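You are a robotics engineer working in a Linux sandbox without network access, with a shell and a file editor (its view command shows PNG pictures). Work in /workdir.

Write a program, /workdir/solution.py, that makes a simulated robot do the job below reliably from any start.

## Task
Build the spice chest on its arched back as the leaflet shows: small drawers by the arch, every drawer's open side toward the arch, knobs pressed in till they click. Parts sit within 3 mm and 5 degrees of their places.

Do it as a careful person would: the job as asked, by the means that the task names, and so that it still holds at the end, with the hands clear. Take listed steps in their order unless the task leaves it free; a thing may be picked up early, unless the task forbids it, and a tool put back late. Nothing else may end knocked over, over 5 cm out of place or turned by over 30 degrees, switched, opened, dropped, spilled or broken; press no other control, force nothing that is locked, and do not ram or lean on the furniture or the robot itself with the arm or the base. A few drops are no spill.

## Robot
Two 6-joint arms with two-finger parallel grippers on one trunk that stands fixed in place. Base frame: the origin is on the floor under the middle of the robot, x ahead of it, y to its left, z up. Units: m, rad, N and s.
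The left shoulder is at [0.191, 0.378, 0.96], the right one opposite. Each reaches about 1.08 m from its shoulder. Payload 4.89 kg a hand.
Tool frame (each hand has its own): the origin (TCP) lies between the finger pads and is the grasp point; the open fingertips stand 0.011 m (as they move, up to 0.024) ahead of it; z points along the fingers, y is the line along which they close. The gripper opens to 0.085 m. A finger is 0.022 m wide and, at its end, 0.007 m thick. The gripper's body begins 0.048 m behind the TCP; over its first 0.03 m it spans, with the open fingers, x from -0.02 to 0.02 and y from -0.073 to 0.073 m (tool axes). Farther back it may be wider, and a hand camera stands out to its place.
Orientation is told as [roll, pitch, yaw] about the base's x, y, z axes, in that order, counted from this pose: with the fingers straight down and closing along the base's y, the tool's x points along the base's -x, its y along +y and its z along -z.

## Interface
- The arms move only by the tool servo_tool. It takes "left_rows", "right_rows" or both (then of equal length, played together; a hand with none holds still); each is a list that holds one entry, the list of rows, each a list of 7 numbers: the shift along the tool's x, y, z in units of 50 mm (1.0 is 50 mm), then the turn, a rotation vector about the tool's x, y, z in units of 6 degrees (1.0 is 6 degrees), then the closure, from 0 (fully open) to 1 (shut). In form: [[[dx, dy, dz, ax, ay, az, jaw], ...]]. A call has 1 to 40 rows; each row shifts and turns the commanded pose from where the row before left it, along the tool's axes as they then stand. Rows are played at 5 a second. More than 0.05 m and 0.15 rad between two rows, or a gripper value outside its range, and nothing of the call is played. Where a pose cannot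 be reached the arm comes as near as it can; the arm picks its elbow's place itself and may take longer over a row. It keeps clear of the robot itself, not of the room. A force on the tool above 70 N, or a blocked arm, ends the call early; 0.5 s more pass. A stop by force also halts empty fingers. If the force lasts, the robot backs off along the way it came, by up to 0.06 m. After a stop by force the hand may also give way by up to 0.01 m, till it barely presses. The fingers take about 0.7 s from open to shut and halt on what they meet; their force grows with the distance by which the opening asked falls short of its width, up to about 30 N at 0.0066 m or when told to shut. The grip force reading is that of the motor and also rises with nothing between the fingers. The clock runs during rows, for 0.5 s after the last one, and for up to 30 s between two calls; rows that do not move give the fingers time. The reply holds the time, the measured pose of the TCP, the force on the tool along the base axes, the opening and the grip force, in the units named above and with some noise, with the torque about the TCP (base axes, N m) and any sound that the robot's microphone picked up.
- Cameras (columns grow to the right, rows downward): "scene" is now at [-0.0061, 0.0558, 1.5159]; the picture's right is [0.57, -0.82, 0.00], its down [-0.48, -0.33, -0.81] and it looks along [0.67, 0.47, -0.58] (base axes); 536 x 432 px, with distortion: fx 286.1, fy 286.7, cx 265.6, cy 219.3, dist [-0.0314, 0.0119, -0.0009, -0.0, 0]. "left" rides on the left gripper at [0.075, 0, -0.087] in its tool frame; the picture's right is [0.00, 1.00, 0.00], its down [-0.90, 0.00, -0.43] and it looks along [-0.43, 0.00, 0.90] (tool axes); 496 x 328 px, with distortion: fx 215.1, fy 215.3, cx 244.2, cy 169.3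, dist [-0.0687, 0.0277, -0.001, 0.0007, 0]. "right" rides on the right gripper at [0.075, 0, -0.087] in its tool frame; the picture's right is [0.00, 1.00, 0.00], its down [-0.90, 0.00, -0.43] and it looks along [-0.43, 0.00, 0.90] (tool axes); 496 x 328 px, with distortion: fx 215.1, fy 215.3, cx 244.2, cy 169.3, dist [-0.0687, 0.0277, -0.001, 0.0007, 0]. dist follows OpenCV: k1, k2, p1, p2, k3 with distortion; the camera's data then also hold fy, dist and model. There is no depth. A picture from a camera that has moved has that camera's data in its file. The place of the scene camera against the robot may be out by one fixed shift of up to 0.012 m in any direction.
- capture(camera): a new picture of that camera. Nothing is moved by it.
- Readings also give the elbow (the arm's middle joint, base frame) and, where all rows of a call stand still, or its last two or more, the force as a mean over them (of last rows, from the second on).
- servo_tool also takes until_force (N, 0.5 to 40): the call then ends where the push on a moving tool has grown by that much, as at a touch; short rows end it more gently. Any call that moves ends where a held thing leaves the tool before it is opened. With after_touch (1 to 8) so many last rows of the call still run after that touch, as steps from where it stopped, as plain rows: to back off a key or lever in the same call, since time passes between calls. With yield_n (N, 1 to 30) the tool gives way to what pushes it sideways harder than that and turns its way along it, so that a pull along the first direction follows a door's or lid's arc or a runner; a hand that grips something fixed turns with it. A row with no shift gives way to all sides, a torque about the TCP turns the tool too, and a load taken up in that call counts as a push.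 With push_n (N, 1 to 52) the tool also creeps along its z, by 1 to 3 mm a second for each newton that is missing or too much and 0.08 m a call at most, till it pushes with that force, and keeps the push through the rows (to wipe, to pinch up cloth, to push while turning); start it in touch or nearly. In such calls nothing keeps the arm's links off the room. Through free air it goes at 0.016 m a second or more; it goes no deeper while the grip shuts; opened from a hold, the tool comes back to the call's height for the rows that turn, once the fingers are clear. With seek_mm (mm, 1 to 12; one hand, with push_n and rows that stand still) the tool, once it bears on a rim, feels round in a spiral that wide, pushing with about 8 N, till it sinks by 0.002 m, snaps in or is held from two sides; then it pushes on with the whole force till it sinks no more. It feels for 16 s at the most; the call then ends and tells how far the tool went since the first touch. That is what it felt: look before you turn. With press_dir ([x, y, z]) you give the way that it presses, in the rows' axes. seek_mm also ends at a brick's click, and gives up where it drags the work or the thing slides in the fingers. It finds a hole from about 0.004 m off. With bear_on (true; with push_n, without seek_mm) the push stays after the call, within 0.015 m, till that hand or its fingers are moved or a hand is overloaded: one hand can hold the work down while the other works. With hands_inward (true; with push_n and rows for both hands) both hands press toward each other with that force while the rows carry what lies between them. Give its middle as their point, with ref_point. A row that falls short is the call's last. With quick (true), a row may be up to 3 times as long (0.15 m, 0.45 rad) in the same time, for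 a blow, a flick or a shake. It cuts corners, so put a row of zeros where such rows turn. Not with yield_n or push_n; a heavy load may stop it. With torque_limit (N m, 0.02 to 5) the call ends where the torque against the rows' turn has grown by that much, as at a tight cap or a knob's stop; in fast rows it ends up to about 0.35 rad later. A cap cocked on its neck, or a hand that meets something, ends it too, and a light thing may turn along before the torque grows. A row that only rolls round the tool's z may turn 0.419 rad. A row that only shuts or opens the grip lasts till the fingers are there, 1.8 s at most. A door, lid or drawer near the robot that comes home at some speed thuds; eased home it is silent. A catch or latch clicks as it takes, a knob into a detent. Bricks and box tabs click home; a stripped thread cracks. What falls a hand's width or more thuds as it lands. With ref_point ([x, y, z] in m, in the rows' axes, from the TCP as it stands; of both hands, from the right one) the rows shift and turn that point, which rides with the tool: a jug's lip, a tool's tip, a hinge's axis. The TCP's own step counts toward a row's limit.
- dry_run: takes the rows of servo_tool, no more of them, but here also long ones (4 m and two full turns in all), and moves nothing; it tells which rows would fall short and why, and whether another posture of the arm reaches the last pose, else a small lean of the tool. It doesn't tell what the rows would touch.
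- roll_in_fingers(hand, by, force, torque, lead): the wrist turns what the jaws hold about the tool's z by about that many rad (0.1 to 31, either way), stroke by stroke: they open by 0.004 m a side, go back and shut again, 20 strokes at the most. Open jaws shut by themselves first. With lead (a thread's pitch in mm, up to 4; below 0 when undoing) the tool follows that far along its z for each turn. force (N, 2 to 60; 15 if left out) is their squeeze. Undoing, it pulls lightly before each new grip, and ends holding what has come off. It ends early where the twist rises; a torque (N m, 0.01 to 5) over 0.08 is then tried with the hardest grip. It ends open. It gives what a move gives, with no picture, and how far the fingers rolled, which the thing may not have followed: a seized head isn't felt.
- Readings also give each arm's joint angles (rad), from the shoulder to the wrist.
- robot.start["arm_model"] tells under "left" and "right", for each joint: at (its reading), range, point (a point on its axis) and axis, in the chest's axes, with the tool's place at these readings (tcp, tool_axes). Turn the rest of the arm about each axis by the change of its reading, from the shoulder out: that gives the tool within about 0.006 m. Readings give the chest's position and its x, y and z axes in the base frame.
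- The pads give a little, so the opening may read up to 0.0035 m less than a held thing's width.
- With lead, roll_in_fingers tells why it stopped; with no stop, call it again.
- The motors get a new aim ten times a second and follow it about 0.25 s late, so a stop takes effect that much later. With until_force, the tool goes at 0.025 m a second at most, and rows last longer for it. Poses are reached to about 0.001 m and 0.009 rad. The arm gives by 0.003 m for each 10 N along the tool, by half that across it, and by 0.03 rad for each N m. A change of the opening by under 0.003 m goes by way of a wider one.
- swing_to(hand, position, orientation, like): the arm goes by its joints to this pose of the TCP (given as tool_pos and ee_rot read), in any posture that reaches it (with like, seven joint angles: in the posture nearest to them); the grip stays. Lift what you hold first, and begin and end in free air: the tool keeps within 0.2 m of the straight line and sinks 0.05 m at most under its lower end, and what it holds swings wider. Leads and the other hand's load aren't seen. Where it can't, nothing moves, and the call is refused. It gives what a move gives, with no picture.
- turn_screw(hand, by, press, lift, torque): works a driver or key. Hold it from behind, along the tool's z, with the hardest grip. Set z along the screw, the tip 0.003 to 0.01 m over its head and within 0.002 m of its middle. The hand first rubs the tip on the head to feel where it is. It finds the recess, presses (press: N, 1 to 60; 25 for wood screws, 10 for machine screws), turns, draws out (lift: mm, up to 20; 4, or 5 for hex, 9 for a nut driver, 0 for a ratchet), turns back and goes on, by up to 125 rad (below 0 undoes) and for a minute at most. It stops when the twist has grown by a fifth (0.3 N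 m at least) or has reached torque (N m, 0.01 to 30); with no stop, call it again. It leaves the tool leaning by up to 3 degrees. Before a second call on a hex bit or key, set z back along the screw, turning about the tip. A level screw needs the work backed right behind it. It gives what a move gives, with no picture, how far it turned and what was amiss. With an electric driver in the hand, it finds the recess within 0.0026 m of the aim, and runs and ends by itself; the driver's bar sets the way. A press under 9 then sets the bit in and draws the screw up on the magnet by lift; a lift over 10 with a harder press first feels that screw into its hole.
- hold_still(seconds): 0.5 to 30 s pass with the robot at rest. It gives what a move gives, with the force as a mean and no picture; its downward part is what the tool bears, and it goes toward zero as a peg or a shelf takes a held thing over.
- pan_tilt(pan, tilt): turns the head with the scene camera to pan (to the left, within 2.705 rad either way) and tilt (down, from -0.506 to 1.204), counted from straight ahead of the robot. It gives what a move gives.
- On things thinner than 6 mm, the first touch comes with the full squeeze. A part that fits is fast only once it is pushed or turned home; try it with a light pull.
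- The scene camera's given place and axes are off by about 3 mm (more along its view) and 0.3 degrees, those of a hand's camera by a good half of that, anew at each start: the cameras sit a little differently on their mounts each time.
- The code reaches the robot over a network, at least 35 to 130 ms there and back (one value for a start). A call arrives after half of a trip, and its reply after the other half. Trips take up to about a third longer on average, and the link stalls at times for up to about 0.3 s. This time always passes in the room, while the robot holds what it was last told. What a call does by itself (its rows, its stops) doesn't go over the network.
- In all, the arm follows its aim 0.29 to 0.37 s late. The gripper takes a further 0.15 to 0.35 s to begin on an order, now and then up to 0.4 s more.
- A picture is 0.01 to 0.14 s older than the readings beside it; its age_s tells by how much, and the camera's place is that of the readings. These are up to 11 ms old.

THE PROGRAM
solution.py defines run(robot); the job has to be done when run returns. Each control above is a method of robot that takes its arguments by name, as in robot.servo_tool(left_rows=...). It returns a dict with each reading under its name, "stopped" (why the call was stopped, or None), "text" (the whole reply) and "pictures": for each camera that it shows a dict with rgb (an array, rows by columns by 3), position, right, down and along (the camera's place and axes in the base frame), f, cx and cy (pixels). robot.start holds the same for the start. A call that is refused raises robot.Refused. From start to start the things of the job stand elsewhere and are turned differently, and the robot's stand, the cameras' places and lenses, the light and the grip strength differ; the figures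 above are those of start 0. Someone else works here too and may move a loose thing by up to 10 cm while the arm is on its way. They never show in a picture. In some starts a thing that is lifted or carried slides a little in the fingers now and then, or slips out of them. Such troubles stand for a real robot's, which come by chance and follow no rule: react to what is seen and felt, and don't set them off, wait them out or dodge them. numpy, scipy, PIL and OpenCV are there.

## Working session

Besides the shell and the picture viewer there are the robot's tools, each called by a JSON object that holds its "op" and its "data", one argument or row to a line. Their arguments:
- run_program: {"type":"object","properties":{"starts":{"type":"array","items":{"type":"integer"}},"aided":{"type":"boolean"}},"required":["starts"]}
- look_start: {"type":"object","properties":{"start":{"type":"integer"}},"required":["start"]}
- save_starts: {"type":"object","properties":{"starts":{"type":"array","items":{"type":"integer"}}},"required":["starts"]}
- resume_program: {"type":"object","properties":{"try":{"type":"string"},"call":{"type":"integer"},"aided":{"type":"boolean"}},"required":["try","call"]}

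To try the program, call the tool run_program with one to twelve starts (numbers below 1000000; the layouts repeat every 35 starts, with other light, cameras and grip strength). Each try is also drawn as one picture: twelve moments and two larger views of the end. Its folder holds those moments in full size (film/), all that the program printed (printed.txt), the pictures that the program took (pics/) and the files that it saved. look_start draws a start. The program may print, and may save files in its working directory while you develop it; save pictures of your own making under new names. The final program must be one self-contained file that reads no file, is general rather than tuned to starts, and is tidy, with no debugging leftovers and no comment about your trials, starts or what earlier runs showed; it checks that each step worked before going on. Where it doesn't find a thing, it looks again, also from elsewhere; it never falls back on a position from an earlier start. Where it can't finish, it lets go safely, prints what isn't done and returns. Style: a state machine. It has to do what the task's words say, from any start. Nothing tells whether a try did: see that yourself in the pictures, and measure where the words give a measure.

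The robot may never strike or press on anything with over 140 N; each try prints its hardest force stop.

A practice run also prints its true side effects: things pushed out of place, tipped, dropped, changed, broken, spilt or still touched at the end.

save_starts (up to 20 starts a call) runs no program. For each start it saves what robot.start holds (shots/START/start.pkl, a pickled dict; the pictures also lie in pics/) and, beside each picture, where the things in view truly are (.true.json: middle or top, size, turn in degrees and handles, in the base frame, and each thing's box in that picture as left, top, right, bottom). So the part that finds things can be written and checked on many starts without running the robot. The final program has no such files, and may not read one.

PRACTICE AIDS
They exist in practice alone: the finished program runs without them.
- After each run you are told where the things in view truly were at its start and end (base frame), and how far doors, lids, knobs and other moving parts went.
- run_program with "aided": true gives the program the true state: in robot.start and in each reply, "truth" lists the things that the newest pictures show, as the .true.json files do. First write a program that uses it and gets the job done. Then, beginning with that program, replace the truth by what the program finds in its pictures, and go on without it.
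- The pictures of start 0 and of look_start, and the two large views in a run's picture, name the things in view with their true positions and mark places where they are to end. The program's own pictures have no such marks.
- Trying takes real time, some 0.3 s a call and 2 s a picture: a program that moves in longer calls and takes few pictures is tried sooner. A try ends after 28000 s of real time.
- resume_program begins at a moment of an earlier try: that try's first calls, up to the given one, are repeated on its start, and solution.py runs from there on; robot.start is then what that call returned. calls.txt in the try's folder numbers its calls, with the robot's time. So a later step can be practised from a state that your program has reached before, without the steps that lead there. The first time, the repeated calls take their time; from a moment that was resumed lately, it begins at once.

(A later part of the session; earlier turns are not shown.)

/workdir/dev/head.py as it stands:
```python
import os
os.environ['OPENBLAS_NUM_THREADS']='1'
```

```bash
cd /workdir && cat dev/src/70*
```

```text
# --------------------------------------------------------------------------------------
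# Finding the parts.
# --------------------------------------------------------------------------------------

LONG_BOARDS = (PLAIN, GROOVED, SHELF)
FAMILIES = ((BACK,), LONG_BOARDS, (SIDE,), (DIVIDER,), (WIDE,), (SMALL,), (BLOCK,), (KNOB,))
LOOK_ALIKE = {SIDE: (0, np.pi), GROOVED: (0, np.pi), SHELF: (0, np.pi), SMALL: (0, QUARTER)}
STANDING_KNOB = pose((0, 0, 15 * MM))
SUNK_KNOB = pose((0, 0, 15 * MM - STEM_LENGTH))
LYING_KNOB = pose((0, 0, 8 * MM), turn(X * np.radians(76)))  # with its stem toward +y
UPTURNED_KNOB = pose((0, 0, 15 * MM), turn(X * np.pi))
SURE, FOUND, LOST = 0.75, 0.6, 0.4  # shares of support
CERTAIN = 5  # evidence, in edge samples
SEATED = 2 * MM  # a part that seems to stand no higher than this is home


class Plane:
    """A level square of the room, as the pictures show it from above."""

    def __init__(self, centre, radius, z, cell=2 * MM):
        ticks = np.arange(-radius, radius, cell, dtype=np.float32)
        x, y = np.meshgrid(float(centre[0]) + ticks, float(centre[1]) + ticks)
        self.points, self.cell, self.z = np.stack([x, y, np.full_like(x, z)], -1), cell, z

    def seen(self, view):
        """Each cell's pixel, and how much this picture counts there."""
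        uv = view.project(self.points).astype(np.float32)
        return uv, (sample(view.free, uv) > 0.99) / norm(self.points - view.eye).astype(np.float32) ** 2

    def vacant(self, boxes):
        """1 where none of the boxes stands at this height."""
        mask = np.ones(self.points.shape[:2], np.uint8)
        for points in (corners([box]) for box in boxes):
            if points[:, 2].max() > self.z - 8 * MM:
                cells = (points[:, :2] - self.points[0, 0, :2]) / self.cell
                cv2.fillConvexPoly(mask, cv2.convexHull(cells.round().astype(np.int32)), 0)
        return mask


def match_outline(shape, views, centre, radius, z, count, taken):
    """The likeliest poses of an upright part whose frame is at height z, by its upper rim."""
    edges = shape.edges[shape.edges[:, 2, 2] > 0.9]
    rim, outward = edges[:, 0], edges[:, 4]
    extent = norm(rim[:, :2]).max()
    plane = Plane(centre, radius + extent + 0.01, z + rim[0, 2])
    angles = np.arange(8, dtype=np.float32) * np.float32(np.pi / 8)
    edge, wood, seen = 0, 0, 0.2
    for view in views:
        uv, weight = plane.seen(view)
        image = cv2.GaussianBlur(np.log(sample(view.rgb, uv) + 20), (0, 0), 0.6)
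        gx, gy = cv2.Sobel(image, -1, 1, 0), cv2.Sobel(image, -1, 0, 1)
        straight, slanted = (gx * gx - gy * gy).sum(2), 2 * (gx * gy).sum(2)
        lines = (np.sqrt(np.maximum(straight * np.cos(2 * a) + slanted * np.sin(2 * a), 0)) for a in angles)
        edge = edge + np.stack([cv2.dilate(ramp(line, 0.3, 1.2), np.ones((2, 2))) for line in lines]) * weight
        wood, seen = wood + sample(view.maps[shape.material], uv) * weight, seen + weight
    edge, wood = (edge / seen).reshape(8, -1), wood / seen * plane.vacant(taken)
    near = norm(plane.points[..., :2] - centre[:2]) < radius
    start, wood = np.flatnonzero((cv2.dilate(wood, np.ones((7, 7))) > 0.5) & near), wood.ravel()
    order = np.argsort(np.arange(len(rim)) * 0.618 % 1)[:72]
    found = []
    for yaw in np.arange(0, 2 * np.pi if shape is BACK else np.pi, min(0.1, 4 * MM / extent)):
        points, normals = rim @ turn(UP * yaw).T, outward @ turn(UP * yaw).T
        on, inside = (np.round(p[:, :2] / plane.cell).astype(int) @ (1, len(near))
                      for p in (points, points - 4 * MM * normals))
        bins = np.round(np.arctan2(normals[:, 1], normals[:, 0]) / angles[1]).astype(int) % 8
        cells, score = start, np.zeros(len(start))
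        for batch, keep in zip(np.split(order, (14, 30)), (1500, 300, 25)):
            score = score + sum(edge[bins[i], cells + on[i]] * wood[cells + inside[i]] for i in batch)
            best = np.argsort(-score)[:keep]
            cells, score = cells[best], score[best]
        found += [(s / len(order), cell, yaw) for s, cell in zip(score, cells)]
    poses = []
    for score, cell, yaw in sorted(found, reverse=True):
        x, y, _ = plane.points.reshape(-1, 3)[cell]
        if score < 0.2 or len(poses) == count:
            break
        if all(norm(T[:2, 3] - (x, y)) > 0.02 for T in poses):
            poses.append(flat_pose(x, y, z, yaw))
    return poses


def match_heads(views, centre, radius, z, count, taken):
    """The middles of round walnut patches at height z."""
    plane = Plane(centre, radius, z)
    wood, seen = 0, 0.2
    for view in views:
        uv, weight = plane.seen(view)
        wood, seen = wood + sample(view.maps["walnut"], uv) * weight, seen + weight
    wood = (wood / seen) ** 2
    blob = (cv2.GaussianBlur(wood, (0, 0), 2.5) - cv2.GaussianBlur(wood, (0, 0), 8)) * plane.vacant(taken)
    peaks = (blob == cv2.dilate(blob, np.ones((11, 11)))) & (blob > 0.22)
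    points = plane.points[peaks][np.argsort(-blob[peaks])]
    return points[np.any([~hidden(view.eye, points, taken) for view in views], 0)][:count]


def knob_guesses(bench, views, centre, radius, count):
    """Poses in which a knob may stand or lie, on the table or on top of something."""
    taken = bench.others()
    solid = boxes_of(part for part in bench.parts if part.shape is not KNOB) + bench.rack
    floors = {0, 2 * BLOCK.half[2]} | (set() if bench.unseen else {BACK_THICKNESS, RACK_HEIGHT, BACK_THICKNESS + DEPTH})
    for floor, rest in itertools.product(floors, (STANDING_KNOB, SUNK_KNOB, LYING_KNOB, UPTURNED_KNOB)):
        if floor < 0.02 and rest is SUNK_KNOB:
            continue
        head = apply(rest, UP * KNOB_HEAD)
        for point in match_heads(views, centre, radius, bench.z + floor + head[2], count, taken):
            borne = hidden(point, [point - UP * (head[2] + 4 * MM)], solid)[0]
            if borne or not floor or (rest is SUNK_KNOB and bench.missing[BLOCK]):
                yield flat_pose(*point[:2], bench.z + floor) @ shifted(rest, -head * (1, 1, 0))


def guesses(bench, shape, views, centre, radius, count):
    """Poses in which a part of this shape may be, each with how far it may be off."""
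    if shape is KNOB:
        return [(T, on_bench(0.02, 0.5 * MM)) for T in knob_guesses(bench, views, centre, radius, count)]
    height = BACK_THICKNESS if shape is BACK else shape.half[2] + RACK_FLOOR * (shape in BOARDS)
    upright = match_outline(shape, views, centre, radius, bench.z + height, count, bench.others())
    found = [(T, on_bench(0.02, 0.2 * MM, 0.002)) for T in upright]
    if shape in BOARDS + DRAWERS and not bench.unseen:
        found += [(T, anyhow()) for T in match_box(shape, views, centre, radius, bench.z, 2 * count, bench.parts)]
    return found


def closest(views, point, count=4):
    """The views that show this point best."""
    def cost(view):
        shown = sample(view.free, view.project(point + 0.03 * SIGNS)).mean()
        return norm(view.eye - point) / (shown + 0.05)

    return sorted(views, key=cost)[:count]


def near_misses(shape, T):
    """Poses whose edges are easily mistaken for those at T, and T itself."""
    if shape is KNOB and abs(T[2, 2]) < 0.5:
        return [turned_about(T, apply(T, UP * KNOB_HEAD), UP * yaw) for yaw in np.arange(18) * np.pi / 9]
    if shape in LONG_BOARDS:
        return [T @ pose(X * shift * MM) for shift in (0, -3, 3, -6, 6)]
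    return [T]


def best_match(shape, poses, spread, views, blockers, reaches=(3, 1.5)):
    """The part that fits best, starting from each of these poses, and its support."""
    parts = [Part(shape, T) for T in poses]
    for part in parts:
        fit({part: spread}, views, blockers=blockers, reaches=reaches)
    return max(((part, support(part, views, blockers)) for part in parts), key=lambda pair: pair[1].score)


def best_spin(shape, T, *evidence):
    """A part of this shape near T, turned the way that fits best, and its support."""
    T = T if T[2, 2] > 0 or shape is KNOB else T @ FLIPS[2]
    return best_match(shape, [spun(near, spin) for near in near_misses(shape, T) for spin in LOOK_ALIKE.get(shape, (0,))], *evidence)


def identify(bench, views, centre, radius):
    """Adds to the bench the missing parts that the views show near the centre."""
    for family in FAMILIES:
        shapes = [shape for shape in family for _ in range(bench.missing[shape])]
        if not shapes:
            continue
        rated, blockers = [], bench.others() + bench.rack
        for T, spread in guesses(bench, shapes[0], closest(views, centre), centre, radius, len(shapes) + 2):
            rough, near = Part(shapes[0], T), closest(views, T[:3, 3])
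            fit({rough: spread}, near, blockers=blockers, reaches=() if KNOB in family else (5, 2.5))
            if sum(sample(view.free, view.project(corners(rough.boxes))).mean() for view in near) > 1.7:
                kinds = {shape: best_spin(shape, rough.T, spread, near, blockers) for shape in set(shapes)}
                rated.append((*max(kinds.values(), key=lambda pair: pair[1].score), kinds))
        found = {}
        for part, seen, kinds in sorted(rated, key=lambda entry: -entry[1].score):
            if seen.share > FOUND and seen.score > 10 and not overlaps(part, bench.parts + list(found)):
                found[part] = [kinds[shape] for shape in shapes]
        table = list(found.values())
        scores = np.reshape([[seen.score for _, seen in row] for row in table], (-1, len(shapes)))
        for row, column in zip(*linear_sum_assignment(-scores)):
            part = table[row][column][0]
            bench.add(part)
            orient(part, closest(views, part.p), bench.others(part) + bench.rack)


def overlaps(part, parts):
    for other in parts:
        allowed = 12 * MM if (part.shape is KNOB) != (other.shape is KNOB) else 7 * MM
        if clearance(part.boxes[:1], other.boxes[:1]) < -allowed:
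            return True
    return False


def hollowness(drawer, side, view, blockers):
    """Evidence, from -1 to 1, that this long face is open: its rim and the inner walls differ in shade."""
    half, sight = drawer.shape.half, local(drawer.T, view.eye)
    spots = np.array(list(itertools.product(np.linspace(-1, 1, 31) * (half[0] - 2 * MM), [side * half[1]],
                                            np.arange(-26, 31, 2) * MM)))
    rays, points = spots - sight, apply(drawer.T, spots)
    zone = ((np.sign(rays) * (half - 4 * MM) - spots) / rays).argmin(1)
    zone[(zone == 0) & (rays[:, 0] > 0)] = 3
    inset = np.minimum(half[0] - np.abs(spots[:, 0]), (half[2] - spots[:, 2]) / 2.4)
    zone[inset < 6 * MM], zone[inset < 2.5 * MM] = -1, 4
    uv = view.project(points)
    zone[(sample(view.free, uv) < 0.99) | hidden(view.eye, points, blockers)] = -1
    shades = [np.median(np.log(sample(view.rgb, uv)[zone == k, 1] + 6)) for k in range(5) if (zone == k).sum() > 8]
    if len(shades) < 2:
        return 0.0
    level = ramp(-unit(sight)[2], -0.75, -0.6)  # seen steeply, an open face may well look shut
    weight = ramp(side * unit(sight)[1], 0.3, 0.7) * ramp(-norm(sight), -0.45, -0.25) * max(level, 0.08)
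    return weight * np.clip((np.ptp(shades) - 0.28 - 0.17 * level) / 0.15, -1, 1)


def orient(part, views, blockers):
    """Turns the part's frame the way round that its grooves, holes and open side show. Tells whether it did."""
    if part.shape not in WRONG_FLIPS:
        return False
    for i, flip in enumerate(FLIPS):
        trial = Part(part.shape, part.T @ flip)
        part.evidence[i] += support(trial, views, blockers).score
        if part.shape in DRAWERS:
            part.evidence[i] += 20 * sum(side * hollowness(trial, side, view, blockers)
                                         for view in views for side in (1, -1))
    if part.certainty >= 0:
        return False
    best = max(WRONG_FLIPS[part.shape], key=lambda i: part.evidence[i] + FLIPS[i][2, 2])
    part.T, part.evidence = part.T @ FLIPS[best], part.evidence[np.arange(4) ^ best]
    return True


def review(bench, views):
    """Forgets the loose parts that the views show to be gone, and gives them."""
    gone = []
    for part in bench.loose(*BOARDS, *DRAWERS, BLOCK, KNOB):
        trial, blockers = Part(part.shape, part.T), bench.others(part) + bench.rack
        near = [view for view in closest(views, part.p) if norm(view.eye - part.p) < 0.42]
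        if support(trial, near, blockers).count > 60:
            fit({trial: on_bench(3 * MM)}, near, blockers=blockers, reaches=(3, 1.5))
            if support(trial, near, blockers).share < LOST:
                bench.parts.remove(part)
                gone.append(part)
    return gone


def best_fit(part, poses, *evidence):
    """The support and the pose of the best fit from these poses; the first is kept unless another is clearly better."""
    best, seen = best_match(part.shape, poses[:1], *evidence, (2.5, 1.5))
    to_beat = seen.score + 3 + 0.02 * seen.count

    def consider(starts, reaches):
        nonlocal best, seen, to_beat
        other, other_seen = best_match(part.shape, starts, *evidence, reaches)
        if other_seen.score > to_beat:
            best, seen, to_beat = other, other_seen, other_seen.score

    for T in poses:
        consider([T], (7, 3.5, 1.5))
        if seen.share > SURE:
            break
    consider(near_misses(part.shape, best.T), (3, 1.5))
    return seen, best.T


def fit_in_hand(bench, part, views):
    """Fits a held part, which may have slid or swung between the pads. Gives its support."""
    arm = part.carrier
    slides = itertools.product((0, -0.012, 0.012), (0, 0.01), (0, -0.1, 0.1, -0.22, 0.22))
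    poses = [arm.T @ pose((x, 0, z), turn(Y * pitch)) @ part.offset for x, z, pitch in slides]
    seen, T = best_fit(part, poses[:1] if part.shape is KNOB else poses, in_hand(arm), views, bench.others(part))
    if seen.share > LOST:
        part.T = T
    return seen


def fit_chest(bench, views, loose=None, reaches=(6, 3, 1.5, 1.5)):
    """Fits the chest as far as it is built, and these parts with it. Gives its support."""
    back, loose = bench.back, loose or {}
    back.T = flat_pose(*back.p[:2], bench.z + BACK_THICKNESS, heading(back.T[:3, 0]))
    fixed = [part for part in bench.built if part not in loose]
    fit({**loose, back: on_bench(4 * MM, 0.3 * MM, 0.001)}, views, fixed, bench.others(back, *fixed, *loose), reaches)
    shares, counts = np.array([support(part, views, bench.others(part)) for part in [back] + fixed]).T
    return Support(shares @ counts / (counts.sum() + 1), counts.sum())


def find_chest(bench, views):
    """Fits the chest where it was, or wherever it has been moved to. Gives its support."""
    back, rated = bench.back, []
    for T in [back.T] + match_outline(BACK, views, back.p, 0.15, back.p[2], 3, []):
        back.T = T
        rated.append((fit_chest(bench, views), back.T))
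    seen, back.T = max(rated, key=lambda pair: max(pair[0].share, LOST))
    return seen


def stands_proud(bench, part, place, views):
    """How far a part that was built in stands above its place, or None if it is not there."""
    home = min(place_poses(bench.back.T, place), key=lambda T: norm(rotvec(inv(T) @ part.T)))
    ends = part.shape.half * [(-1, 0, 1), (1, 0, 1)]
    poses = [shifted(home, UP * height) for height in np.arange(0, place.entry, 8 * MM)]
    if part.shape.half[0] > 0.05:
        poses += [home @ pose(UP * ends[1, 0] * abs(pitch), turn(Y * pitch)) for pitch in np.linspace(-0.42, 0.42, 8)]
    seen, T = best_fit(part, poses, on_bench(2 * MM, 2 * MM, 0.015), views, bench.others(part))
    off = local(home, apply(T, ends)) - ends
    if seen.share < 0.8 * LOST or norm(off.mean(0)[:2]) > 4 * MM or np.ptp(off[:, 2]) > 0.02:
        return None
    high = off[:, 2].max()
    part.T = T if high > SEATED else home
    return high
```

```bash
cd /workdir && cat dev/src/80*
```

```text
# --------------------------------------------------------------------------------------
# Choosing grasps, free spots and the place of work.
# --------------------------------------------------------------------------------------

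# T: the tool's pose in the part's frame; play: by how much the width may differ
Hold = namedtuple("Hold", "T width depth cost play")
Grip = namedtuple("Grip", "part arm hold")
SLACK = 18 * MM  # by which the fingers open wider than a part
STAND_OFF = 0.04  # from where a hand takes a last look at a part


def holds_about(pad, approach, closing, width, depth, tilts, cost=0.0, play=2 * MM):
    """Holds with the pads' middles at `pad` and the hand leaning about the line of closing."""
    holds = []
    for tilt, sign in itertools.product({*tilts, *(-t for t in tilts)}, (1, -1)):
        z = turn(closing * tilt) @ approach
        T = pose(pad + z * (depth / 2 - fingertip(width)), axes(z, sign * closing))
        holds.append(Hold(T, width, depth, cost + abs(tilt), play))
    return holds


@functools.lru_cache(maxsize=None)
def building_holds(shape):
    """Holds from above, with which the part can go into its place."""
    if shape is KNOB:
        return [hold for a in np.arange(8) * np.pi / 8
                for depth, tilts in ((14 * MM, (0, 0.19, 0.38, 0.57)), (9 * MM, (0.8, 0.95, 1.1)))
                for hold in holds_about(UP * KNOB_HEAD, -UP, direction(a), 20.5 * MM, depth, tilts)]
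    depth = 12 * MM if shape in DRAWERS else 28 * MM
    pad = UP * (DEPTH - depth) / 2
    return [hold for closing in ((Y, X) if shape is SMALL else (Y,))
            for hold in holds_about(pad, -UP, closing, 2 * shape.half @ closing, depth, np.arange(5) * 0.14)]


@functools.lru_cache(maxsize=None)
def any_holds(shape):
    """Holds from all sides, for a part that cannot be taken from above."""
    holds = list(building_holds(shape))
    if shape is KNOB:
        for a, (rest, height, tilts) in itertools.product(np.arange(8) * np.pi / 8, (
                (LYING_KNOB, 7 * MM, (0, 0.12)), (LYING_KNOB, 10 * MM, (0.2, 0.4)), (UPTURNED_KNOB, 21 * MM, (0.7, 0.9)))):
            width = 15 * MM if rest is UPTURNED_KNOB else (20 + 10 * np.sin(a)) * MM
            pad = np.array([0, -7 * MM * np.cos(a) ** 4 * (rest is LYING_KNOB), height])
            for shift in (0, 6 * MM, -6 * MM):
                holds += [hold._replace(T=inv(rest) @ hold.T @ pose(X * shift)) for hold in holds_about(
                    pad, -UP, direction(a), width, 8 * MM, tilts, 30 * width + 100 * abs(shift), 8 * MM)]
        return holds
    for (closing, axis, along), sign in itertools.product(itertools.permutations(np.eye(3)), (1, -1)):
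        width, through, span = 2 * shape.half @ closing, 2 * shape.half @ axis, max(0, shape.half @ along - 12 * MM)
        if width < OPEN - 0.01:
            shifts = np.linspace(-span, span, 1 + 2 * int(np.ceil(span / 0.03)))
            for depth, shift in itertools.product({min(through - 2 * MM, 18 * MM), min(through - 4 * MM, 10 * MM)}, shifts):
                pad = along * shift - sign * axis * (through - depth) / 2
                holds += holds_about(pad, sign * axis, closing, width, depth, (0, 0.3, 0.6), 0.5 + 3 * abs(shift) - 20 * depth)
    return holds


def opening(hold):
    return min(OPEN, hold.width + SLACK)


def backed_off(T, by):
    return T @ pose((0, 0, -by))


def release_height(shape, offset, width):
    """How far above home a part is let go: the fingers cannot follow a drawer into the chest."""
    if shape not in DRAWERS:
        return 0.0
    return DEPTH / 2 + 2 * MM - local(offset, corners(hand_boxes(round(width, 3))))[:, 2].min()


def usable(bench, grip, T, rise=0.025):
    """Whether the hand can come and go with this grip on the part at T, and lift it by `rise`."""
    part, arm, hold = grip
    tool = T @ hold.T
    poses = [tool, backed_off(tool, hold.depth + 8 * MM), shifted(tool, UP * rise)]
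    if not all(arm.reaches(at, 0.006) for at in poses):
        return False
    obstacles = bench.obstacles(arm, [part])
    return all(clearance(arm.boxes(at, width), obstacles, 0.01) > 1.2 * MM
               for at, width in zip([tool] + poses, (hold.width, opening(hold), opening(hold), hold.width)))


def awkwardness(bench, arm, tool):
    """Grows with a stretched arm, a wound-up wrist, and a hand that juts toward the far side."""
    spare, spin, _ = arm.posture(tool)
    outward = tool[:3, :3].T @ bench.frame[:3, 0]
    return 4 * max(0, 0.03 - spare) + 0.3 * max(0, abs(spin) - 2.5) + 0.03 * (outward[0] + abs(outward[1]))


def grips(bench, part, holds):
    """The grips with which the part can be taken as it lies, the easiest first."""
    def cost(grip):
        return grip.hold.cost + awkwardness(bench, grip.arm, part.T @ grip.hold.T) + 0.1 * norm(grip.arm.base - part.p)

    downward = [hold for hold in holds if (part.T @ hold.T)[2, 2] < -0.1]
    options = [Grip(part, arm, hold) for arm in bench.rig.arms for hold in downward]
    return (grip for grip in sorted(options, key=cost) if usable(bench, grip, part.T))


def best_goal(bench, grip, goals, height=0.0, rise=0.025):
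    """The easiest of the goals over which the part can be let go at this height, or None."""
    goals = sorted(goals, key=lambda T: awkwardness(bench, grip.arm, T @ grip.hold.T))
    return next((T for T in goals if usable(bench, grip, shifted(T, UP * height), rise)), None)


def goal_in_chest(bench, grip, place):
    """The pose in which the part can be put into its place with this grip, or None."""
    part, _, hold = grip
    height = release_height(part.shape, inv(hold.T), hold.width) + MM
    if abs(hold.T[0, 3]) > 0.03 or hold.T[2, 2] > -0.3 or hold.play > 3 * MM or height > 0.04:
        return None
    return best_goal(bench, grip, place_poses(bench.back.T, place), height, place.entry + 0.016 - height)


def goal_on_table(bench, grip, spots):
    """The pose in which the part can be left on the first of these spots that will do, or None."""
    heights = (0, 8 * MM) if grip.part.shape is KNOB else (0,)
    goals = (best_goal(bench, grip, poses, height) for poses in spots for height in heights)
    return next((goal for goal in goals if goal is not None), None)


def swept(hold):
    """The room that a hand takes up as it comes to this hold, in the part's frame."""
    stages = ((0, hold.width), (0, opening(hold)), (hold.depth + STAND_OFF, opening(hold)))
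    return [box for by, width in stages for box in moved_boxes(backed_off(hold.T, by), hand_boxes(round(width, 3)))]


def meeting_poses(bench, left, right):
    """Poses over the table for a part that the left and the right hand hold in these ways."""
    left, right = (backed_off(hold.T, 0.25)[:3, 3] for hold in (left, right))
    between = axes(-UP, Y) @ axes(1e-6 - left - right, left - right).T
    for height, x, pitch, roll, yaw in itertools.product(
            (0.17, 0.25), (-0.08, -0.14), (-0.5, 0, -1, -1.5), (0, 0.5, -0.5), (0, 0.5, -0.5)):
        yield bench.frame @ pose((x, 0, height), turn(UP * yaw) @ turn(X * roll) @ turn(Y * pitch) @ between)


def handover(bench, grip, place):
    """Where to hold the part up, and the grip with which the other hand takes it to its place; or None."""
    part, giver, hold = grip
    taken = swept(hold)
    for other in sorted(building_holds(part.shape), key=lambda other: other.cost) if part.shape is not KNOB else ():
        onward = Grip(part, giver.other, other)
        if clearance(taken, swept(other), 0.01) < 6 * MM or goal_in_chest(bench, onward, place) is None:
            continue
        for T in meeting_poses(bench, *((hold, other) if giver is bench.rig.left else (other, hold))):
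            if all(arm.reaches(backed_off(T @ own.T, by), 0.02) for _, arm, own in (grip, onward) for by in (0, 0.07)):
                a, b = (arm.boxes(T @ own.T, opening(own)) for _, arm, own in (grip, onward))
                if min(clearance(a[-LINKS:], b), clearance(a, b[-LINKS:]),
                       clearance(a + b + Part(part.shape, T).boxes, bench.obstacles(giver, [part]))) > 2 * ROOM:
                    return T, onward
    return None


def fingertips_over(bench, arm, point):
    """A free pose with the closed fingertips a little above the point, or None."""
    for lean, spin in itertools.product((0, 0.2, 0.4), (0, 0.8, -0.8, 1.6)):
        R = turn(UP * arm.bearing(point)) @ turn(-Y * lean) @ turn(UP * spin) @ FINGERS_DOWN
        over = shifted(backed_off(pose(point, R), fingertip(0)), UP * 0.015)
        if arm.reaches(over) and clearance(arm.boxes(shifted(over, -UP * 0.008), 0), bench.obstacles(arm)) > 0:
            return over
    return None


def free_spots(bench, part, avoid=()):
    """Spots of the table with room for the part and a hand, the handiest first, each as its resting poses."""
    taken = bench.others(part) + bench.rack + list(avoid)
    size = np.array([part.shape.half[1], part.shape.half[0], 0.1])
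    arm, spots, chosen = bench.nearest_arm(part.p), [], []
    for x, y in itertools.product(np.arange(-0.12, 0.2, 0.02), np.arange(-0.6, 0.5, 0.02)):
        T = bench.frame @ pose((x, y, 0))
        if bench.on_table(corners([(T, size)]), 0.04 if part.shape is KNOB else -0.02):
            room = clearance([(T, size)], taken, 0.07)
            if room > 0.02:
                spots.append((abs(norm(T[:3, 3] - arm.base) - 0.7) + 0.2 * norm(T[:3, 3] - part.p) - 5 * room, T))
    for _, T in sorted(spots, key=lambda spot: spot[0]):
        if len(chosen) < 6 and all(norm(T[:3, 3] - other[:3, 3]) > 0.05 for other in chosen):
            chosen.append(T)
    return [resting_poses(part.shape, spot) for spot in chosen]


def resting_poses(shape, spot):
    """Ways to leave a part on a spot from which it is easy to take again."""
    if shape is KNOB:
        rests = [STANDING_KNOB] + [flat_pose(0, 0, 0, yaw - QUARTER) @ LYING_KNOB for yaw in (0, 0.6, -0.6)]
        return [spun(spot @ rest, roll) for rest in rests for roll in np.arange(16) * np.pi / 8]
    yaws = np.arange(4) * QUARTER if shape is SMALL else (QUARTER, -QUARTER)
    return [spot @ flat_pose(0, 0, shape.half[2], yaw) for yaw in yaws]


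def shortfall(bench, back_pose):
    """By how much the arms fall short of building at ease on a back that lies here."""
    worst = 0.0
    for place in LEAFLET:
        over = pose(apply(back_pose, (place.x, place.y, DEPTH + place.entry + 0.02)), FINGERS_DOWN)
        wanted = 0.025 if place.shape in BOARDS else -0.025
        for arm in {bench.nearest_arm(part.p) for part in bench.loose(place.shape)}:
            worst = max(worst, wanted - arm.posture(over)[0])
    return worst


def work_place(bench):
    """Where the back should lie to be within reach, its way there, and the parts in that way."""
    back = bench.back
    fixed = bench.rack + boxes_of(bench.loose(*BOARDS, BLOCK))
    movable = bench.loose(*DRAWERS, KNOB)
    options = []
    for x, y in itertools.product(np.arange(-16, 4) * 0.015, np.arange(-10, 11) * 0.015):
        shift = bench.frame[:3, :3] @ (x, y, 0)
        way = [Part(BACK, shifted(back.T, shift * t)).boxes[0] for t in (1, 0.75, 0.5, 0.25)]
        if (bench.on_table(corners(way[:1]), -0.03)
                and clearance(way, fixed) > min(0.008, clearance(back.boxes, fixed) - MM)):
            in_the_way = [part for part in movable if clearance(way[:1], part.boxes) < 0.022
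                          or clearance(way, part.boxes) < min(0.006, clearance(back.boxes, part.boxes) - MM)]
            cramped = max(0, 0.035 - clearance(way[:1], fixed))
            cost = 20 * (shortfall(bench, shifted(back.T, shift)) + cramped) + 0.4 * len(in_the_way) + norm(shift)
            options.append((cost + 0.1 * shift.any(), shifted(back.T, shift), way, in_the_way))
    return min(options, key=lambda option: option[0])[1:]
```

```bash
cd /workdir && head -290 dev/src/90*
```

```text
# --------------------------------------------------------------------------------------
# The job, as a state machine: each state is a method that returns the next state.
# --------------------------------------------------------------------------------------

USUAL_TABLE_HEIGHT = 0.74
# Where to look, from the middle of the kit, and for what first.
SURVEY = {(-0.03, 0.25): BOARDS, (-0.12, 0.25): BOARDS, (0.07, 0.25): BOARDS,
          (-0.05, -0.2): DRAWERS, (-0.05, -0.4): DRAWERS,
          (0.12, -0.2): (KNOB,), (0.12, -0.38): (KNOB,), (0, 0): (BACK,), (0.13, -0.05): (), (0, -0.56): (),
          (-0.13, -0.05): (), (0, 0.42): ()}
PROBES = np.array([(0, 0), (0, 0.8), (0, -0.8), (0.9, 0), (-0.9, 0), (1, 1.5), (-1, -1.5), (-1, 1.5), (1, -1.5)]) * MM
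TROUBLES_PER_GRIP, TROUBLES_PER_PART, TROUBLES_IN_ALL = 3, 10, 40


class Assembly:
    def __init__(self, robot):
        self.rig = Rig(robot)
        self.bench = Bench(self.rig)
        self.done = {}  # the part that was put in each place
        self.unclicked = set()  # knobs that are in their holes but were not heard to click
        self.proud = None  # the place whose part is not down yet
        self.lost = []  # parts to be looked for, where they last were
        self.grip = None  # the grip that is to be taken next
        self.held = None  # the grip that is in force
        self.goal = None  # where the held part goes next
        self.seat = None  # the pose that it is to have in the chest's frame
        self.spots = []  # where it may be put down
        self.within_reach = self.in_doubt = self.given_up = False
        self.troubles, self.troubles_with_grip = Counter(), 0

    @property
    def place(self):
        return next((place for place in LEAFLET if place not in self.done), None)

    @property
    def askew(self):
        """By how much to look from another side than at the last attempt."""
        return (0, 0.4, -0.4)[self.troubles[self.place] % 3]

    def run(self):
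        state = self.locate
        while state:
            try:
                state = state()
            except (Trouble, self.rig.robot.Refused) as trouble:
                print(f"{state.__name__}: {trouble}")
                state = self.after_trouble(state)
        self.report()

    def after_trouble(self, state):
        """The state that follows a step that did not work out."""
        if state == self.withdraw:
            return None
        if self.given_up:
            return self.withdraw
        self.count_trouble()
        return self.recover if len(self.bench.outline) else self.locate

    def count_trouble(self):
        self.troubles[self.place] += 1
        self.troubles_with_grip += 1
        if self.troubles[self.place] > TROUBLES_PER_PART or sum(self.troubles.values()) > TROUBLES_IN_ALL:
            self.given_up = True

    def report(self):
        left = Counter(place.shape.name for place in LEAFLET if place not in self.done or place is self.proud)
        if left:
            print("Not done: " + ", ".join(f"{count} x {name}" for name, count in left.items()))
        else:
            print("Not done: the last check of the chest." if self.in_doubt else "The spice chest is built.")

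    # ---- Looking round ---------------------------------------------------------------

    def locate(self):
        """Finds the kit with the head's camera, then the back and the table's height."""
        bench, attempt = self.bench, sum(self.troubles.values())
        if attempt:
            self.rig.readings = self.rig.robot.pan_tilt(pan=(0, 0.7, -0.7)[(attempt - 1) % 3], tilt=0.7)
        scene = self.rig.view()
        plane = Plane((0, 0), 1.1, USUAL_TABLE_HEIGHT + 0.02, 0.005)
        uv, weight = plane.seen(scene)
        cherry = cv2.GaussianBlur(sample(scene.maps["cherry"], uv) * (weight > 0), (0, 0), 30)
        if cherry.max() < 0.04:
            raise Trouble("the kit is not in sight")
        centre = plane.points.reshape(-1, 3)[cherry.argmax()].astype(float)
        bench.frame = flat_pose(*centre[:2], USUAL_TABLE_HEIGHT, heading(centre))
        bench.unseen = [(bench.frame, np.array([0.25, 1.0, 0.1]))]
        views = [scene]
        for arm, aside in zip(self.rig.arms, (0.0, -0.16)):
            target = apply(bench.frame, (0, aside, 0))
            views += bench.look(arm, target, 0.42, [arm.bearing(target)], 0.95, arm.other.boxes())
        for height in (0, -0.02, 0.02, -0.04, 0.04, -0.06, 0.06):
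            bench.frame = at_height(bench.frame, USUAL_TABLE_HEIGHT + height)
            for T, _ in guesses(bench, BACK, views, centre, 0.33, 2):
                back = Part(BACK, T)
                fit({back: on_bench(lift=0.01)}, views[1:], reaches=(8, 5, 3, 1.5), calibrate=self.rig.arms)
                if support(back, views[1:]).share > 0.7:
                    bench.add(back)
                    return self.calibrate
                for arm in self.rig.arms:
                    arm.mount = np.eye(4)
        raise Trouble("the back is not in sight")

    def calibrate(self):
        """Looks at the back from many sides, to learn how the cameras sit on the hands."""
        bench, back = self.bench, self.bench.back
        views = []
        for arm in self.rig.arms:
            bearing = arm.bearing(back.p)
            nearer = back.p - direction(bearing) * max(0, norm(back.p - arm.base) - 0.83)
            for target, azimuth, elevation in ((nearer, -1.5, 1.3), (back.p, -0.7, 0.7), (back.p, 0.7, 0.7),
                                               (nearer, 1.5, 1.3)):
                views += bench.look(arm, target, 0.28, [bearing + azimuth], elevation)
            bench.park(arm)
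            arm.mount = np.eye(4)
        fit({back: on_bench(lift=0.01, tilt=0.001)}, views, reaches=(8, 5, 3, 1.5, 1.5), calibrate=self.rig.arms)
        if support(back, views).share < FOUND:
            self.bench = Bench(self.rig)
            raise Trouble("the back did not keep still")
        frame = flat_pose(*back.p[:2], back.p[2] - BACK_THICKNESS, heading(back.p))
        bench.frame = frame @ pose(X * local(frame, bench.frame[:3, 3])[0])
        return self.survey

    def survey(self):
        """Looks over the table, one stretch after another, till the parts needed now are found."""
        bench, views = self.bench, []
        needed = {BACK, self.place.shape, *(part.shape for part in self.lost), *(BOARDS + DRAWERS if bench.unseen else ())}
        points = {**{tuple(local(bench.frame, part.p)[:2]): (part.shape,) for part in self.lost}, **SURVEY}
        last_seen = local(bench.frame, self.lost[0].p)[:2] if self.lost else None
        while points and needed & set(bench.missing):
            if self.lost:
                point = min(points, key=lambda point: norm(point - last_seen))
            else:
                point = max(points, key=lambda point: bool(needed & set(bench.missing) & set(points[point])))
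            del points[point]
            target = apply(bench.frame, (*point, 0.04))
            fresh = bench.look_round(target, 0.3 if bench.unseen else 0.25, self.askew)
            if fresh:
                views += fresh
                self.lost += review(bench, fresh)
                identify(bench, views, target, 0.22)
            if not bench.rack:
                self.note_rack()
        bench.unseen = []
        if not bench.back or not bench.loose(self.place.shape):
            raise Trouble(f"the {(self.place.shape if bench.back else BACK).name} is not to be found")
        self.lost = []
        return self.choose

    def note_rack(self):
        """The rack lies under the boards, and square to the table."""
        bench = self.bench
        boards = bench.loose(*BOARDS)
        if len(boards) < 6:
            return
        across = np.median([part.T[:3, 1] * np.sign(part.T[:3, 1] @ bench.frame[:3, 0]) for part in boards], 0)
        middle = np.median([part.p for part in boards], 0)
        frame = flat_pose(*middle[:2], bench.z, heading(across))
        depths = local(frame, [part.p for part in boards])[:, 0]
        frame = frame @ pose(X * (depths.min() + depths.max()) / 2)
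        bench.rack = [(frame, np.array([max(0.14, np.ptp(depths) / 2 + 0.025), 0.08, RACK_HEIGHT]))]
        bench.outline = np.vstack([bench.outline, corners(bench.rack)])
        bench.frame = frame @ pose(Y * local(frame, bench.frame[:3, 3])[1])

    def forget(self, part):
        """Takes a part off the bench, to be looked for anew."""
        part.ride(None)
        self.bench.parts.remove(part)
        self.lost.append(part)
        if part.shape is BACK:
            self.within_reach = False

    # ---- Deciding what comes next ----------------------------------------------------

    def choose(self):
        """Sees to what is most pressing; the leaflet's next step comes last."""
        bench = self.bench
        if self.in_doubt and not self.given_up:
            return self.inspect
        if self.held:
            return self.dispatch
        if self.place is None or self.given_up:
            return self.withdraw
        if self.lost or bench.unseen or not bench.back or not bench.loose(self.place.shape):
            return self.survey
        return self.select if self.within_reach else self.make_room

    def select(self):
        """Picks out the next part and a grip: one to build with, else one to hand it over or lay it anew."""
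        bench, place = self.bench, self.place
        parts = sorted(bench.loose(place.shape), key=lambda part: local(bench.frame, part.p)[0])
        chest = bench.back.boxes + boxes_of(bench.built)
        parts = [part for part in parts if clearance(part.boxes, chest) < 3 * MM] or parts
        spots = functools.lru_cache(maxsize=None)(lambda part: free_spots(bench, part))
        plans = ((building_holds, lambda grip: goal_in_chest(bench, grip, place)),
                 (any_holds, lambda grip: handover(bench, grip, place)),
                 (any_holds, lambda grip: goal_on_table(bench, grip, spots(grip.part))))
        for plan, part in itertools.product(plans, parts):
            holds, onward = plan
            for grip in grips(bench, part, holds(part.shape)):
                if onward(grip) is not None:
                    self.grip, self.spots = grip, [[part.T]] * (plan is not plans[-1]) + spots(part)
                    return self.pick
        self.forget(parts[0])
        raise Trouble(f"there is no way to grip the {place.shape.name}")

    def dispatch(self):
        """Sends the held part to its place if this grip allows it, else to the other hand or to the table."""
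        bench, grip, place = self.bench, self.held, self.place
        wanted = self.within_reach and place.shape is grip.part.shape and not self.given_up
        if wanted and self.troubles_with_grip < TROUBLES_PER_GRIP:
            goal = goal_in_chest(bench, grip, place)
            if goal is not None:
                self.seat = inv(bench.back.T) @ goal
                return self.carry
            meeting = handover(bench, grip, place)
            if meeting:
                self.goal, self.grip = meeting
                return self.hand_over
        self.goal = goal_on_table(bench, grip, self.spots)
        if self.goal is None:
            self.troubles_with_grip = 0
            raise Trouble(f"there is no room to put the {grip.part.shape.name} down")
        return self.set_down

    def make_room(self):
        """Clears the way along which the back is to be drawn within reach."""
        bench, back = self.bench, self.bench.back
        self.goal, way, in_the_way = work_place(bench)
        for part in in_the_way:
            self.spots = free_spots(bench, part, way)
            for self.grip in grips(bench, part, any_holds(part.shape)):
                if goal_on_table(bench, self.grip, self.spots) is not None:
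                    return self.pick
        if in_the_way:
            self.forget(in_the_way[0])
            raise Trouble(f"the {in_the_way[0].shape.name} is in the way and cannot be put aside")
        if norm(self.goal[:3, 3] - back.p) < 0.02:
            self.within_reach = True
            return self.choose
        depth = DOWEL_HEIGHT - 3 * MM
        holds = [hold for x in (-DOWEL_X, DOWEL_X) for hold in holds_about(
            np.array([x, 0, DOWEL_HEIGHT - depth / 2]), -UP, Y, 2 * DOWEL_Y + 6 * MM, depth, (0, 0.12, 0.24))]
        for self.grip in grips(bench, back, holds):
            if usable(bench, self.grip, self.goal):
                return self.draw_near
        self.forget(back)
        raise Trouble("the back is out of reach")

    def draw_near(self):
        """Slides the back over the table by two of its dowels."""
        back, arm, _ = self.grip
        self.grasp()
        stopped = arm.move(at_height(self.goal @ inv(back.offset), arm.T[2, 3]), step=0.012)
        self.let_go()
        if stopped:
            self.forget(back)
            raise Trouble("the back did not come along")
        return self.choose

    # ---- Taking and leaving a part ---------------------------------------------------

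    def grasp(self):
        """Takes a last look at the part and closes the hand on it."""
        part, arm, hold = self.grip
        arm.set_jaw(max(opening(hold), 0.05))
        self.bench.go(arm, arm.within_reach(backed_off(part.T @ hold.T, hold.depth + STAND_OFF)), rest=1)
        try:
            self.last_look()
            self.close_in()
        except Trouble:
            if not part.carrier:
                self.forget(part)
            raise
        part.ride(arm)
        closing = part.offset[:3, :3] @ hold.T[:3, 1]
        part.offset = turned_about(part.offset, np.zeros(3), swing(closing, Y))
        part.offset[1, 3] = inv(hold.T)[1, 3]
        self.held, self.troubles_with_grip = Grip(part, arm, hold._replace(width=arm.width)), 0

    def last_look(self):
        bench, (part, arm, _) = self.bench, self.grip
        if part.carrier:
            seen = fit_in_hand(bench, part, self.rig.views())
        else:
            views, blockers = [self.rig.view(arm)], bench.others(part) + bench.rack
            seen, part.T = best_fit(part, [part.T], on_bench(4 * MM, 0.5 * MM), views, blockers)
        if seen.share < LOST + 0.1 and seen.count > 20:
            raise Trouble(f"the {part.shape.name} is no longer where it was")
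```

```bash
cd /workdir && tail -n +291 dev/src/90*; cat dev/trace.py dev/mk.sh dev/ed.py dev/opt.py
```

```text
    def close_in(self):
        part, arm, hold = self.grip
        tool = part.T @ hold.T
        arm.set_jaw(opening(hold))
        arm.move(backed_off(tool, hold.depth + 8 * MM), step=0.015)
        if arm.move(tool, step=0.005, until_force=8) and norm(arm.T[:3, 3] - tool[:3, 3]) > 2 * MM:
            raise Trouble(f"the fingers met something on their way to the {part.shape.name}")
        arm.settle(tool, within=1.1 * MM, tries=2)
        arm.grip(0)
        if abs(arm.width + 0.5 * MM - hold.width) > hold.play + 0.5 * MM:
            raise Trouble(f"the fingers did not close on the {part.shape.name}")

    @property
    def slipped(self):
        return self.held.arm.width < 0.6 * self.held.hold.width

    def check_grip(self):
        if self.slipped:
            raise Trouble(f"the {self.held.part.shape.name} slipped from the fingers")

    def let_go(self):
        grip, self.held = self.held, None
        grip.part.ride(None)
        self.back_away(grip.arm, grip.hold.depth + 8 * MM)

    def back_away(self, arm, by):
        """Opens the fingers a little and draws the hand back, and upward too if the other one is clear."""
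        arm.grip(min(OPEN, arm.width + 0.7 * SLACK))
        clear = arm.within_reach(backed_off(arm.T, by), 0.003)
        above = arm.within_reach(shifted(clear, UP * 0.025))
        if clearance(arm.boxes(above), self.bench.body(arm.other, arm.other.T)) < 5 * MM:
            above = arm.within_reach(backed_off(clear, 0.025))
        arm.move(clear, above, step=0.012)

    def pick(self):
        arm = self.grip.arm
        self.grasp()
        arm.move(shifted(arm.T, UP * 0.025), step=0.008)
        self.check_grip()
        return self.dispatch

    def hand_over(self):
        """Holds the part up for the other hand, which takes it as it is to be built in."""
        part, giver, hold = self.held
        self.bench.go(giver, self.goal @ inv(part.offset), rest=1)
        self.check_grip()
        self.grasp()
        self.back_away(giver, hold.depth + 0.02)
        self.check_grip()
        self.bench.park(giver)
        return self.dispatch

    def set_down(self):
        """Leaves the held part on its spot, and looks how it came to lie."""
        part, arm, _ = self.held
        self.bench.go(arm, shifted(self.goal @ inv(part.offset), UP * 0.025))
        self.check_grip()
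        arm.move(shifted(self.goal @ inv(part.offset), -UP * 4 * MM), step=0.002, until_force=3)
        self.let_go()
        self.forget(part)
        self.count_trouble()
        return self.choose

    # ---- Building a part in ----------------------------------------------------------

    @property
    def home(self):
        """Where the held part belongs now; a knob goes where its drawer's hole was seen."""
        T = self.bench.back.T @ self.seat
        return shifted(T, (self.drawer_below.p - T[:3, 3]) * (1, 1, 0)) if self.drawer_below else T

    @property
    def drawer_below(self):
        return self.done[LEAFLET[LEAFLET.index(self.place) - len(DRAWER_PLACES)]] if self.place.shape is KNOB else None

    @property
    def height(self):
        return self.held.part.p[2] - self.home[2, 3]

    def tool_at(self, height, aside=(0, 0)):
        """The tool's pose that has the held part this high over its place."""
        return self.home @ pose((*aside, height)) @ inv(self.held.part.offset)

    def lower_to(self, height, step, force):
        """Lowers the held part till it is this high or bears with this force. Tells why it stopped, or None."""
        arm = self.held.arm
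        stopped = arm.move(shifted(arm.T, UP * (height - self.height)), step=step, until_force=force)
        self.check_grip()
        return stopped

    def carry(self):
        """Brings the part over its place."""
        self.bench.go(self.held.arm, self.tool_at(self.place.entry + 0.016))
        self.check_grip()
        self.rig.heard = ""
        return self.align

    def align(self):
        """Looks at the part and its place from two sides, and makes sure that it is the right way round."""
        bench, (part, arm, _) = self.bench, self.held
        facing = heading(arm.T[:3, 1] if part.shape is KNOB else self.home[:3, 1])
        askew = 0.6 if part.shape is KNOB else 0.5 * (part.shape is SMALL and abs(part.offset[1, 0]) > 0.5)
        azimuths = [facing + side + sign * (askew + self.askew) for side in (0, np.pi) for sign in (1, -1)]
        sight = dict(arm=arm.other, target=part.p - UP * (part.shape.half[2] - 5 * MM),
                     distance=0.17 + 0.5 * part.shape.half[0], elevation=0.35 if part.shape is KNOB else 0.55,
                     avoid=arm.boxes(self.tool_at(0), OPEN))
        T = bench.vantage(azimuths=azimuths, **sight)
        if T is None:
            raise Trouble("the other hand finds no view of the place")
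        views = bench.look(azimuths=heading((T @ CAMERA)[:3, 2]) + np.array([1.3, -1.3]), **sight)
        bench.go(arm.other, T, rest=1)
        views += self.rig.views()
        self.measure(views)
        if orient(part, views, bench.others(part)):
            return self.recover
        if part.certainty < CERTAIN:
            raise Trouble(f"it is not clear which way round the {part.shape.name} is")
        return self.enter

    def measure(self, views):
        """Sees how the held part sits in the fingers, and where the chest lies."""
        bench, (part, arm, _) = self.bench, self.held
        self.check_grip()
        if fit_chest(bench, views, reaches=(6, 3, 1.5)).share < LOST + 0.1:
            self.in_doubt = True
            raise Trouble("the chest is not as it was")
        if fit_in_hand(bench, part, views).share < LOST:
            raise Trouble(f"the {part.shape.name} is not to be seen in the fingers")
        loose = {self.drawer_below: on_bench(0.4 * MM, 0.1 * MM, 0.001)} if self.drawer_below else {}
        fit_chest(bench, views, {part: in_hand(arm), **loose}, (2, 1.5))

    def enter(self):
        """Feels for the opening with a light touch, a little aside each time that it meets a rim."""
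        (part, arm, _), entry = self.held, self.place.entry
        feet = part.shape.half * [(-1, 0, -1), (1, 0, -1)]
        for aside in PROBES:
            arm.move(self.tool_at(entry + 3 * MM, aside), step=0.006)
            arm.settle(self.tool_at(entry + 3 * MM, aside), apply(part.offset, feet))
            self.lower_to(entry - 8 * MM, MM, self.place.touch)
            sunk = max(0, entry - self.height)
            if sunk > 5 * MM and part.shape.half[0] > 0.05:
                self.measure(self.rig.views())  # one end may rest on a rim while the other swings down
            if sunk > 5 * MM and np.ptp(apply(part.T, feet)[:, 2]) < 6 * MM:
                return self.slide_home
            arm.move(shifted(arm.T, UP * (2 * sunk + 4 * MM)), step=0.002, rest=1)
            if part.shape is not KNOB:
                self.measure(self.rig.views())
        self.in_doubt = True
        raise Trouble(f"the {part.shape.name} does not find its way in")

    def slide_home(self):
        """Slides the part down as far as it goes with a light push, and lets go of it."""
        part, _, hold = self.held
        last = release_height(part.shape, part.offset, hold.width)
        for more in (1, 2.5):
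            self.lower_to(last or -2 * MM, 2 * MM, self.place.touch + more)
            if self.height < last + 5 * MM:
                break
        if not last and self.height < 6 * MM:
            self.lower_to(-5 * MM, MM, 15 if part.shape is KNOB else 7)
        self.in_doubt = abs(self.height - last) > 4 * MM
        self.let_go()
        self.note_built(part)
        return self.check

    def note_built(self, part):
        part.ride(self.bench.back)
        self.done[self.place] = part
        if part.shape is KNOB and not any(sound in self.rig.heard for sound in ("snap", "click")):
            self.unclicked.add(part)

    def check(self):
        """Sees whether the part sits in its place."""
        bench, (place, part) = self.bench, list(self.done.items())[-1]
        views = self.rig.views()
        fit_chest(bench, views, {part: on_bench(MM)})
        high = stands_proud(bench, part, place, views)
        if high is None or high > SEATED or self.unclicked or self.place is None:
            self.in_doubt = True
        return self.choose

    def inspect(self):
        """Looks the whole chest over, and sees to any part that is not home."""
        bench, before = self.bench, self.bench.back.p
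        views = bench.look_round(before + UP * (DEPTH + 0.01), 0.25, self.askew)
        if not views or find_chest(bench, views).share < LOST:
            raise Trouble("the chest is not to be seen")
        if not self.done and norm(bench.back.p - before) > 0.02:
            self.within_reach = False
        self.proud = None
        for place, part in list(self.done.items()):
            high = stands_proud(bench, part, place, views)
            if high is None:
                del self.done[place]
                self.unclicked.discard(part)
                self.forget(part)
                self.count_trouble()
            elif (high > SEATED or part in self.unclicked) and not self.proud:
                self.proud = place
        self.in_doubt = self.proud is not None
        return self.press if self.proud else self.choose

    def press(self):
        """Pushes a part down with the closed fingertips, at its higher end."""
        bench, part = self.bench, self.done[self.proud]
        along = np.sign(part.T[2, 0]) * max(0, part.shape.half[0] - 0.028)
        point = apply(part.T, (along, 0, part.shape.half[2]))
        arm = bench.free_arm(point)
        over = fingertips_over(bench, arm, point)
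        if over is None:
            raise Trouble(f"the {part.shape.name} cannot be reached to press it")
        arm.grip(0)
        bench.go(arm, over)
        way = part.offset[2, 3] - self.proud.z + 0.03
        if arm.move(shifted(over, -UP * way), step=0.002, until_force=25 if part.shape is KNOB else 12):
            self.unclicked.discard(part)
        arm.move(over, step=0.01)
        self.back_away(arm, 0.01)
        self.count_trouble()
        return self.choose

    # ---- Troubles and the end --------------------------------------------------------

    def recover(self):
        """Gets the hands clear, and takes stock of what they still hold."""
        bench = self.bench
        if self.held and self.slipped:
            part, self.held = self.held.part, None
            place = self.place
            if part.shape is place.shape and norm(local(bench.back.T, part.p)[:2] - (place.x, place.y)) < 0.01:
                self.note_built(part)
                self.in_doubt = True
            else:
                self.forget(part)
        for arm in self.rig.arms:
            close = clearance(arm.boxes(), bench.obstacles(arm) + boxes_of(self.lost)) < ROOM
            if close and not bench.carried_by(arm):
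                self.back_away(arm, 0.03)
        if self.held:
            part, arm, hold = self.held
            self.held = Grip(part, arm, hold._replace(T=inv(part.offset)))
            lifted = [arm.within_reach(shifted(arm.T, UP * lift), 0.003) for lift in np.arange(0, 0.1, 0.01)]
            arm.move(max(lifted, key=lambda T: clearance(bench.body(arm, T), bench.obstacles(arm), ROOM)), step=0.003)
        return self.choose

    def withdraw(self):
        """Leaves what is still held on whatever lies below it, and takes the hands clear."""
        if self.held:
            arm = self.held.arm
            arm.move(at_height(arm.T, self.bench.z), step=0.004, until_force=4)
            self.let_go()
        self.bench.park(*self.rig.arms, *self.rig.arms)
        return None


def run(robot):
    cv2.setNumThreads(1)
    Assembly(robot).run()
# ---- dev tracing of the state machine
import builtins,traceback
def print(*a,**k):
    builtins.print(*a,**k)
    if not k: log('!!',*a)
def _wrap(cls,name,after=None):
    f=getattr(cls,name)
    @functools.wraps(f)
    def g(self,*a,**k):
        if after is None:
            log('>>',name,self.place and self.place.shape.name,'cpu%.0f'%time.process_time())
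            if name in('choose','recover','carry','check','dispatch'): _snap(self,name)
            if name==STOP_AT: return None
        r=f(self,*a,**k)
        if after: after(self,r,*a)
        return r
    setattr(cls,name,g)
class _P(pickle.Pickler):
    def persistent_id(s,o):
        if isinstance(o,Shape): return ('shape',o.name)
        if isinstance(o,Spy): return ('robot',)
        if isinstance(o,type) and globals().get(o.__name__) is o and o.__module__==__name__: return ('cls',o.__name__)
class _U(pickle.Unpickler):
    def persistent_load(s,i): return s.robot if i[0]=='robot' else globals()[i[1]] if i[0]=='cls' else {h.name:h for h in KIT}[i[1]]
def _snap(job,name):
    r=job.rig.readings; job.rig.readings={k:v for k,v in r.items() if k!='pictures'}
    with open(f's{job.rig.robot.n:03d}_{name}.job','wb') as f: _P(f).dump(job)
STOP_AT=None; RESUME=None
for _n,_f in list(vars(Assembly).items()):
    if callable(_f) and not isinstance(_f,staticmethod) and _f.__code__.co_argcount==1 and _n not in('run','report','note_rack','grasp','check_grip','let_go','count_trouble','last_look','close_in'): _wrap(Assembly,_n)
_wrap(Bench,'add',lambda s,r,p:log('   found',p.shape.name,show(p.T)))
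_wrap(Assembly,'measure',lambda s,r,v:log('   at',dev6(s.home,s.held.part.T),'slid',dev6(inv(s.held.hold.T),s.held.part.offset),'chest',show(s.bench.back.T)[:30],'sup %.2f %d'%support(s.held.part,v,s.bench.others(s.held.part)),'%.2f %d'%_FC[0]))
_sp=stands_proud
def stands_proud(b,p,pl,v):
    r=_sp(b,p,pl,v); log('   sits',p.shape.name[:8],r and round(r*1e3,1),_BF[0],'chest %.2f'%_FC[0][0]); return r
_bf=best_fit; _BF=[0]
def best_fit(p,poses,*a,**k):
    r=_bf(p,poses,*a,**k); _BF[0]=dev6(poses[0],r[1])+' sup %.2f %d'%r[0]; return r
_wrap(Assembly,'lower_to',lambda s,r,*a:log('   h',dev6(s.home,s.held.part.T),'*' if r else ''))
_wrap(Assembly,'grasp',lambda s,r:log('   grasped',s.held.part.shape.name,s.held.arm.name,'cost %.2f'%s.held.hold.cost,show(s.held.part.T),'w',s.held.arm.width,_BF[0]))
_fc=fit_chest; _FC=[0]
def fit_chest(*a,**k):
    r=_fc(*a,**k); _FC[0]=r; return r
_fi=find_chest
def find_chest(*a,**k):
    r=_fi(*a,**k); _FC[0]=r; return r
_or=orient
def orient(p,*a):
    r=_or(p,*a)
    if p.shape in WRONG_FLIPS: log('   orient flip',r,p.evidence-p.evidence[0],show(p.T))
    return r
def run(robot):
    cv2.setNumThreads(1)
    try:
        if RESUME:
            first=pickle.load(open(os.path.dirname(RESUME)+'/first.pkl','rb')); robot.start={**first,**robot.start}
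            u=_U(open(RESUME,'rb')); u.robot=Spy(robot); job=u.load(); u.robot.rig=job.rig; u.robot.last=job.rig.readings; _JOB[:]=[job.bench]
            u.robot.n=int(os.path.basename(RESUME)[1:].split('_')[0])
            fresh=Assembly(u.robot); u.robot.rig=job.rig; _JOB[:]=[job.bench]
            for a,b in((job,fresh),(job.bench,fresh.bench),(job.rig,fresh.rig)):
                for k,v in vars(b).items(): vars(a).setdefault(k,v)
            job.locate=getattr(job,os.path.basename(RESUME)[:-4].split('_',1)[1])
        else: job=Assembly(Spy(robot))
        job.run()
    except Exception as e: log(traceback.format_exc()); builtins.print('CRASH',repr(e))
#!/bin/sh
cd /workdir && cat dev/head.py dev/src/*.py dev/hooks.py "$@" > solution.py && python3 -c "import solution"
import glob
def F(f): return glob.glob(f'/workdir/dev/src/{f}*.py')[0] if len(f)<4 else f
def sub(f,a,b):
    f=F(f); s=open(f).read(); assert s.count(a)==1,(f,a,s.count(a)); open(f,'w').write(s.replace(a,b))
def span(f,a,b,new):
    f=F(f); s=open(f).read(); assert s.count(a)==1,(f,a,s.count(a)); i=s.index(a); j=s.index(b,i+1) if b else len(s); open(f,'w').write(s[:i]+new+s[j:])
TROUBLES_PER_PART=5
```

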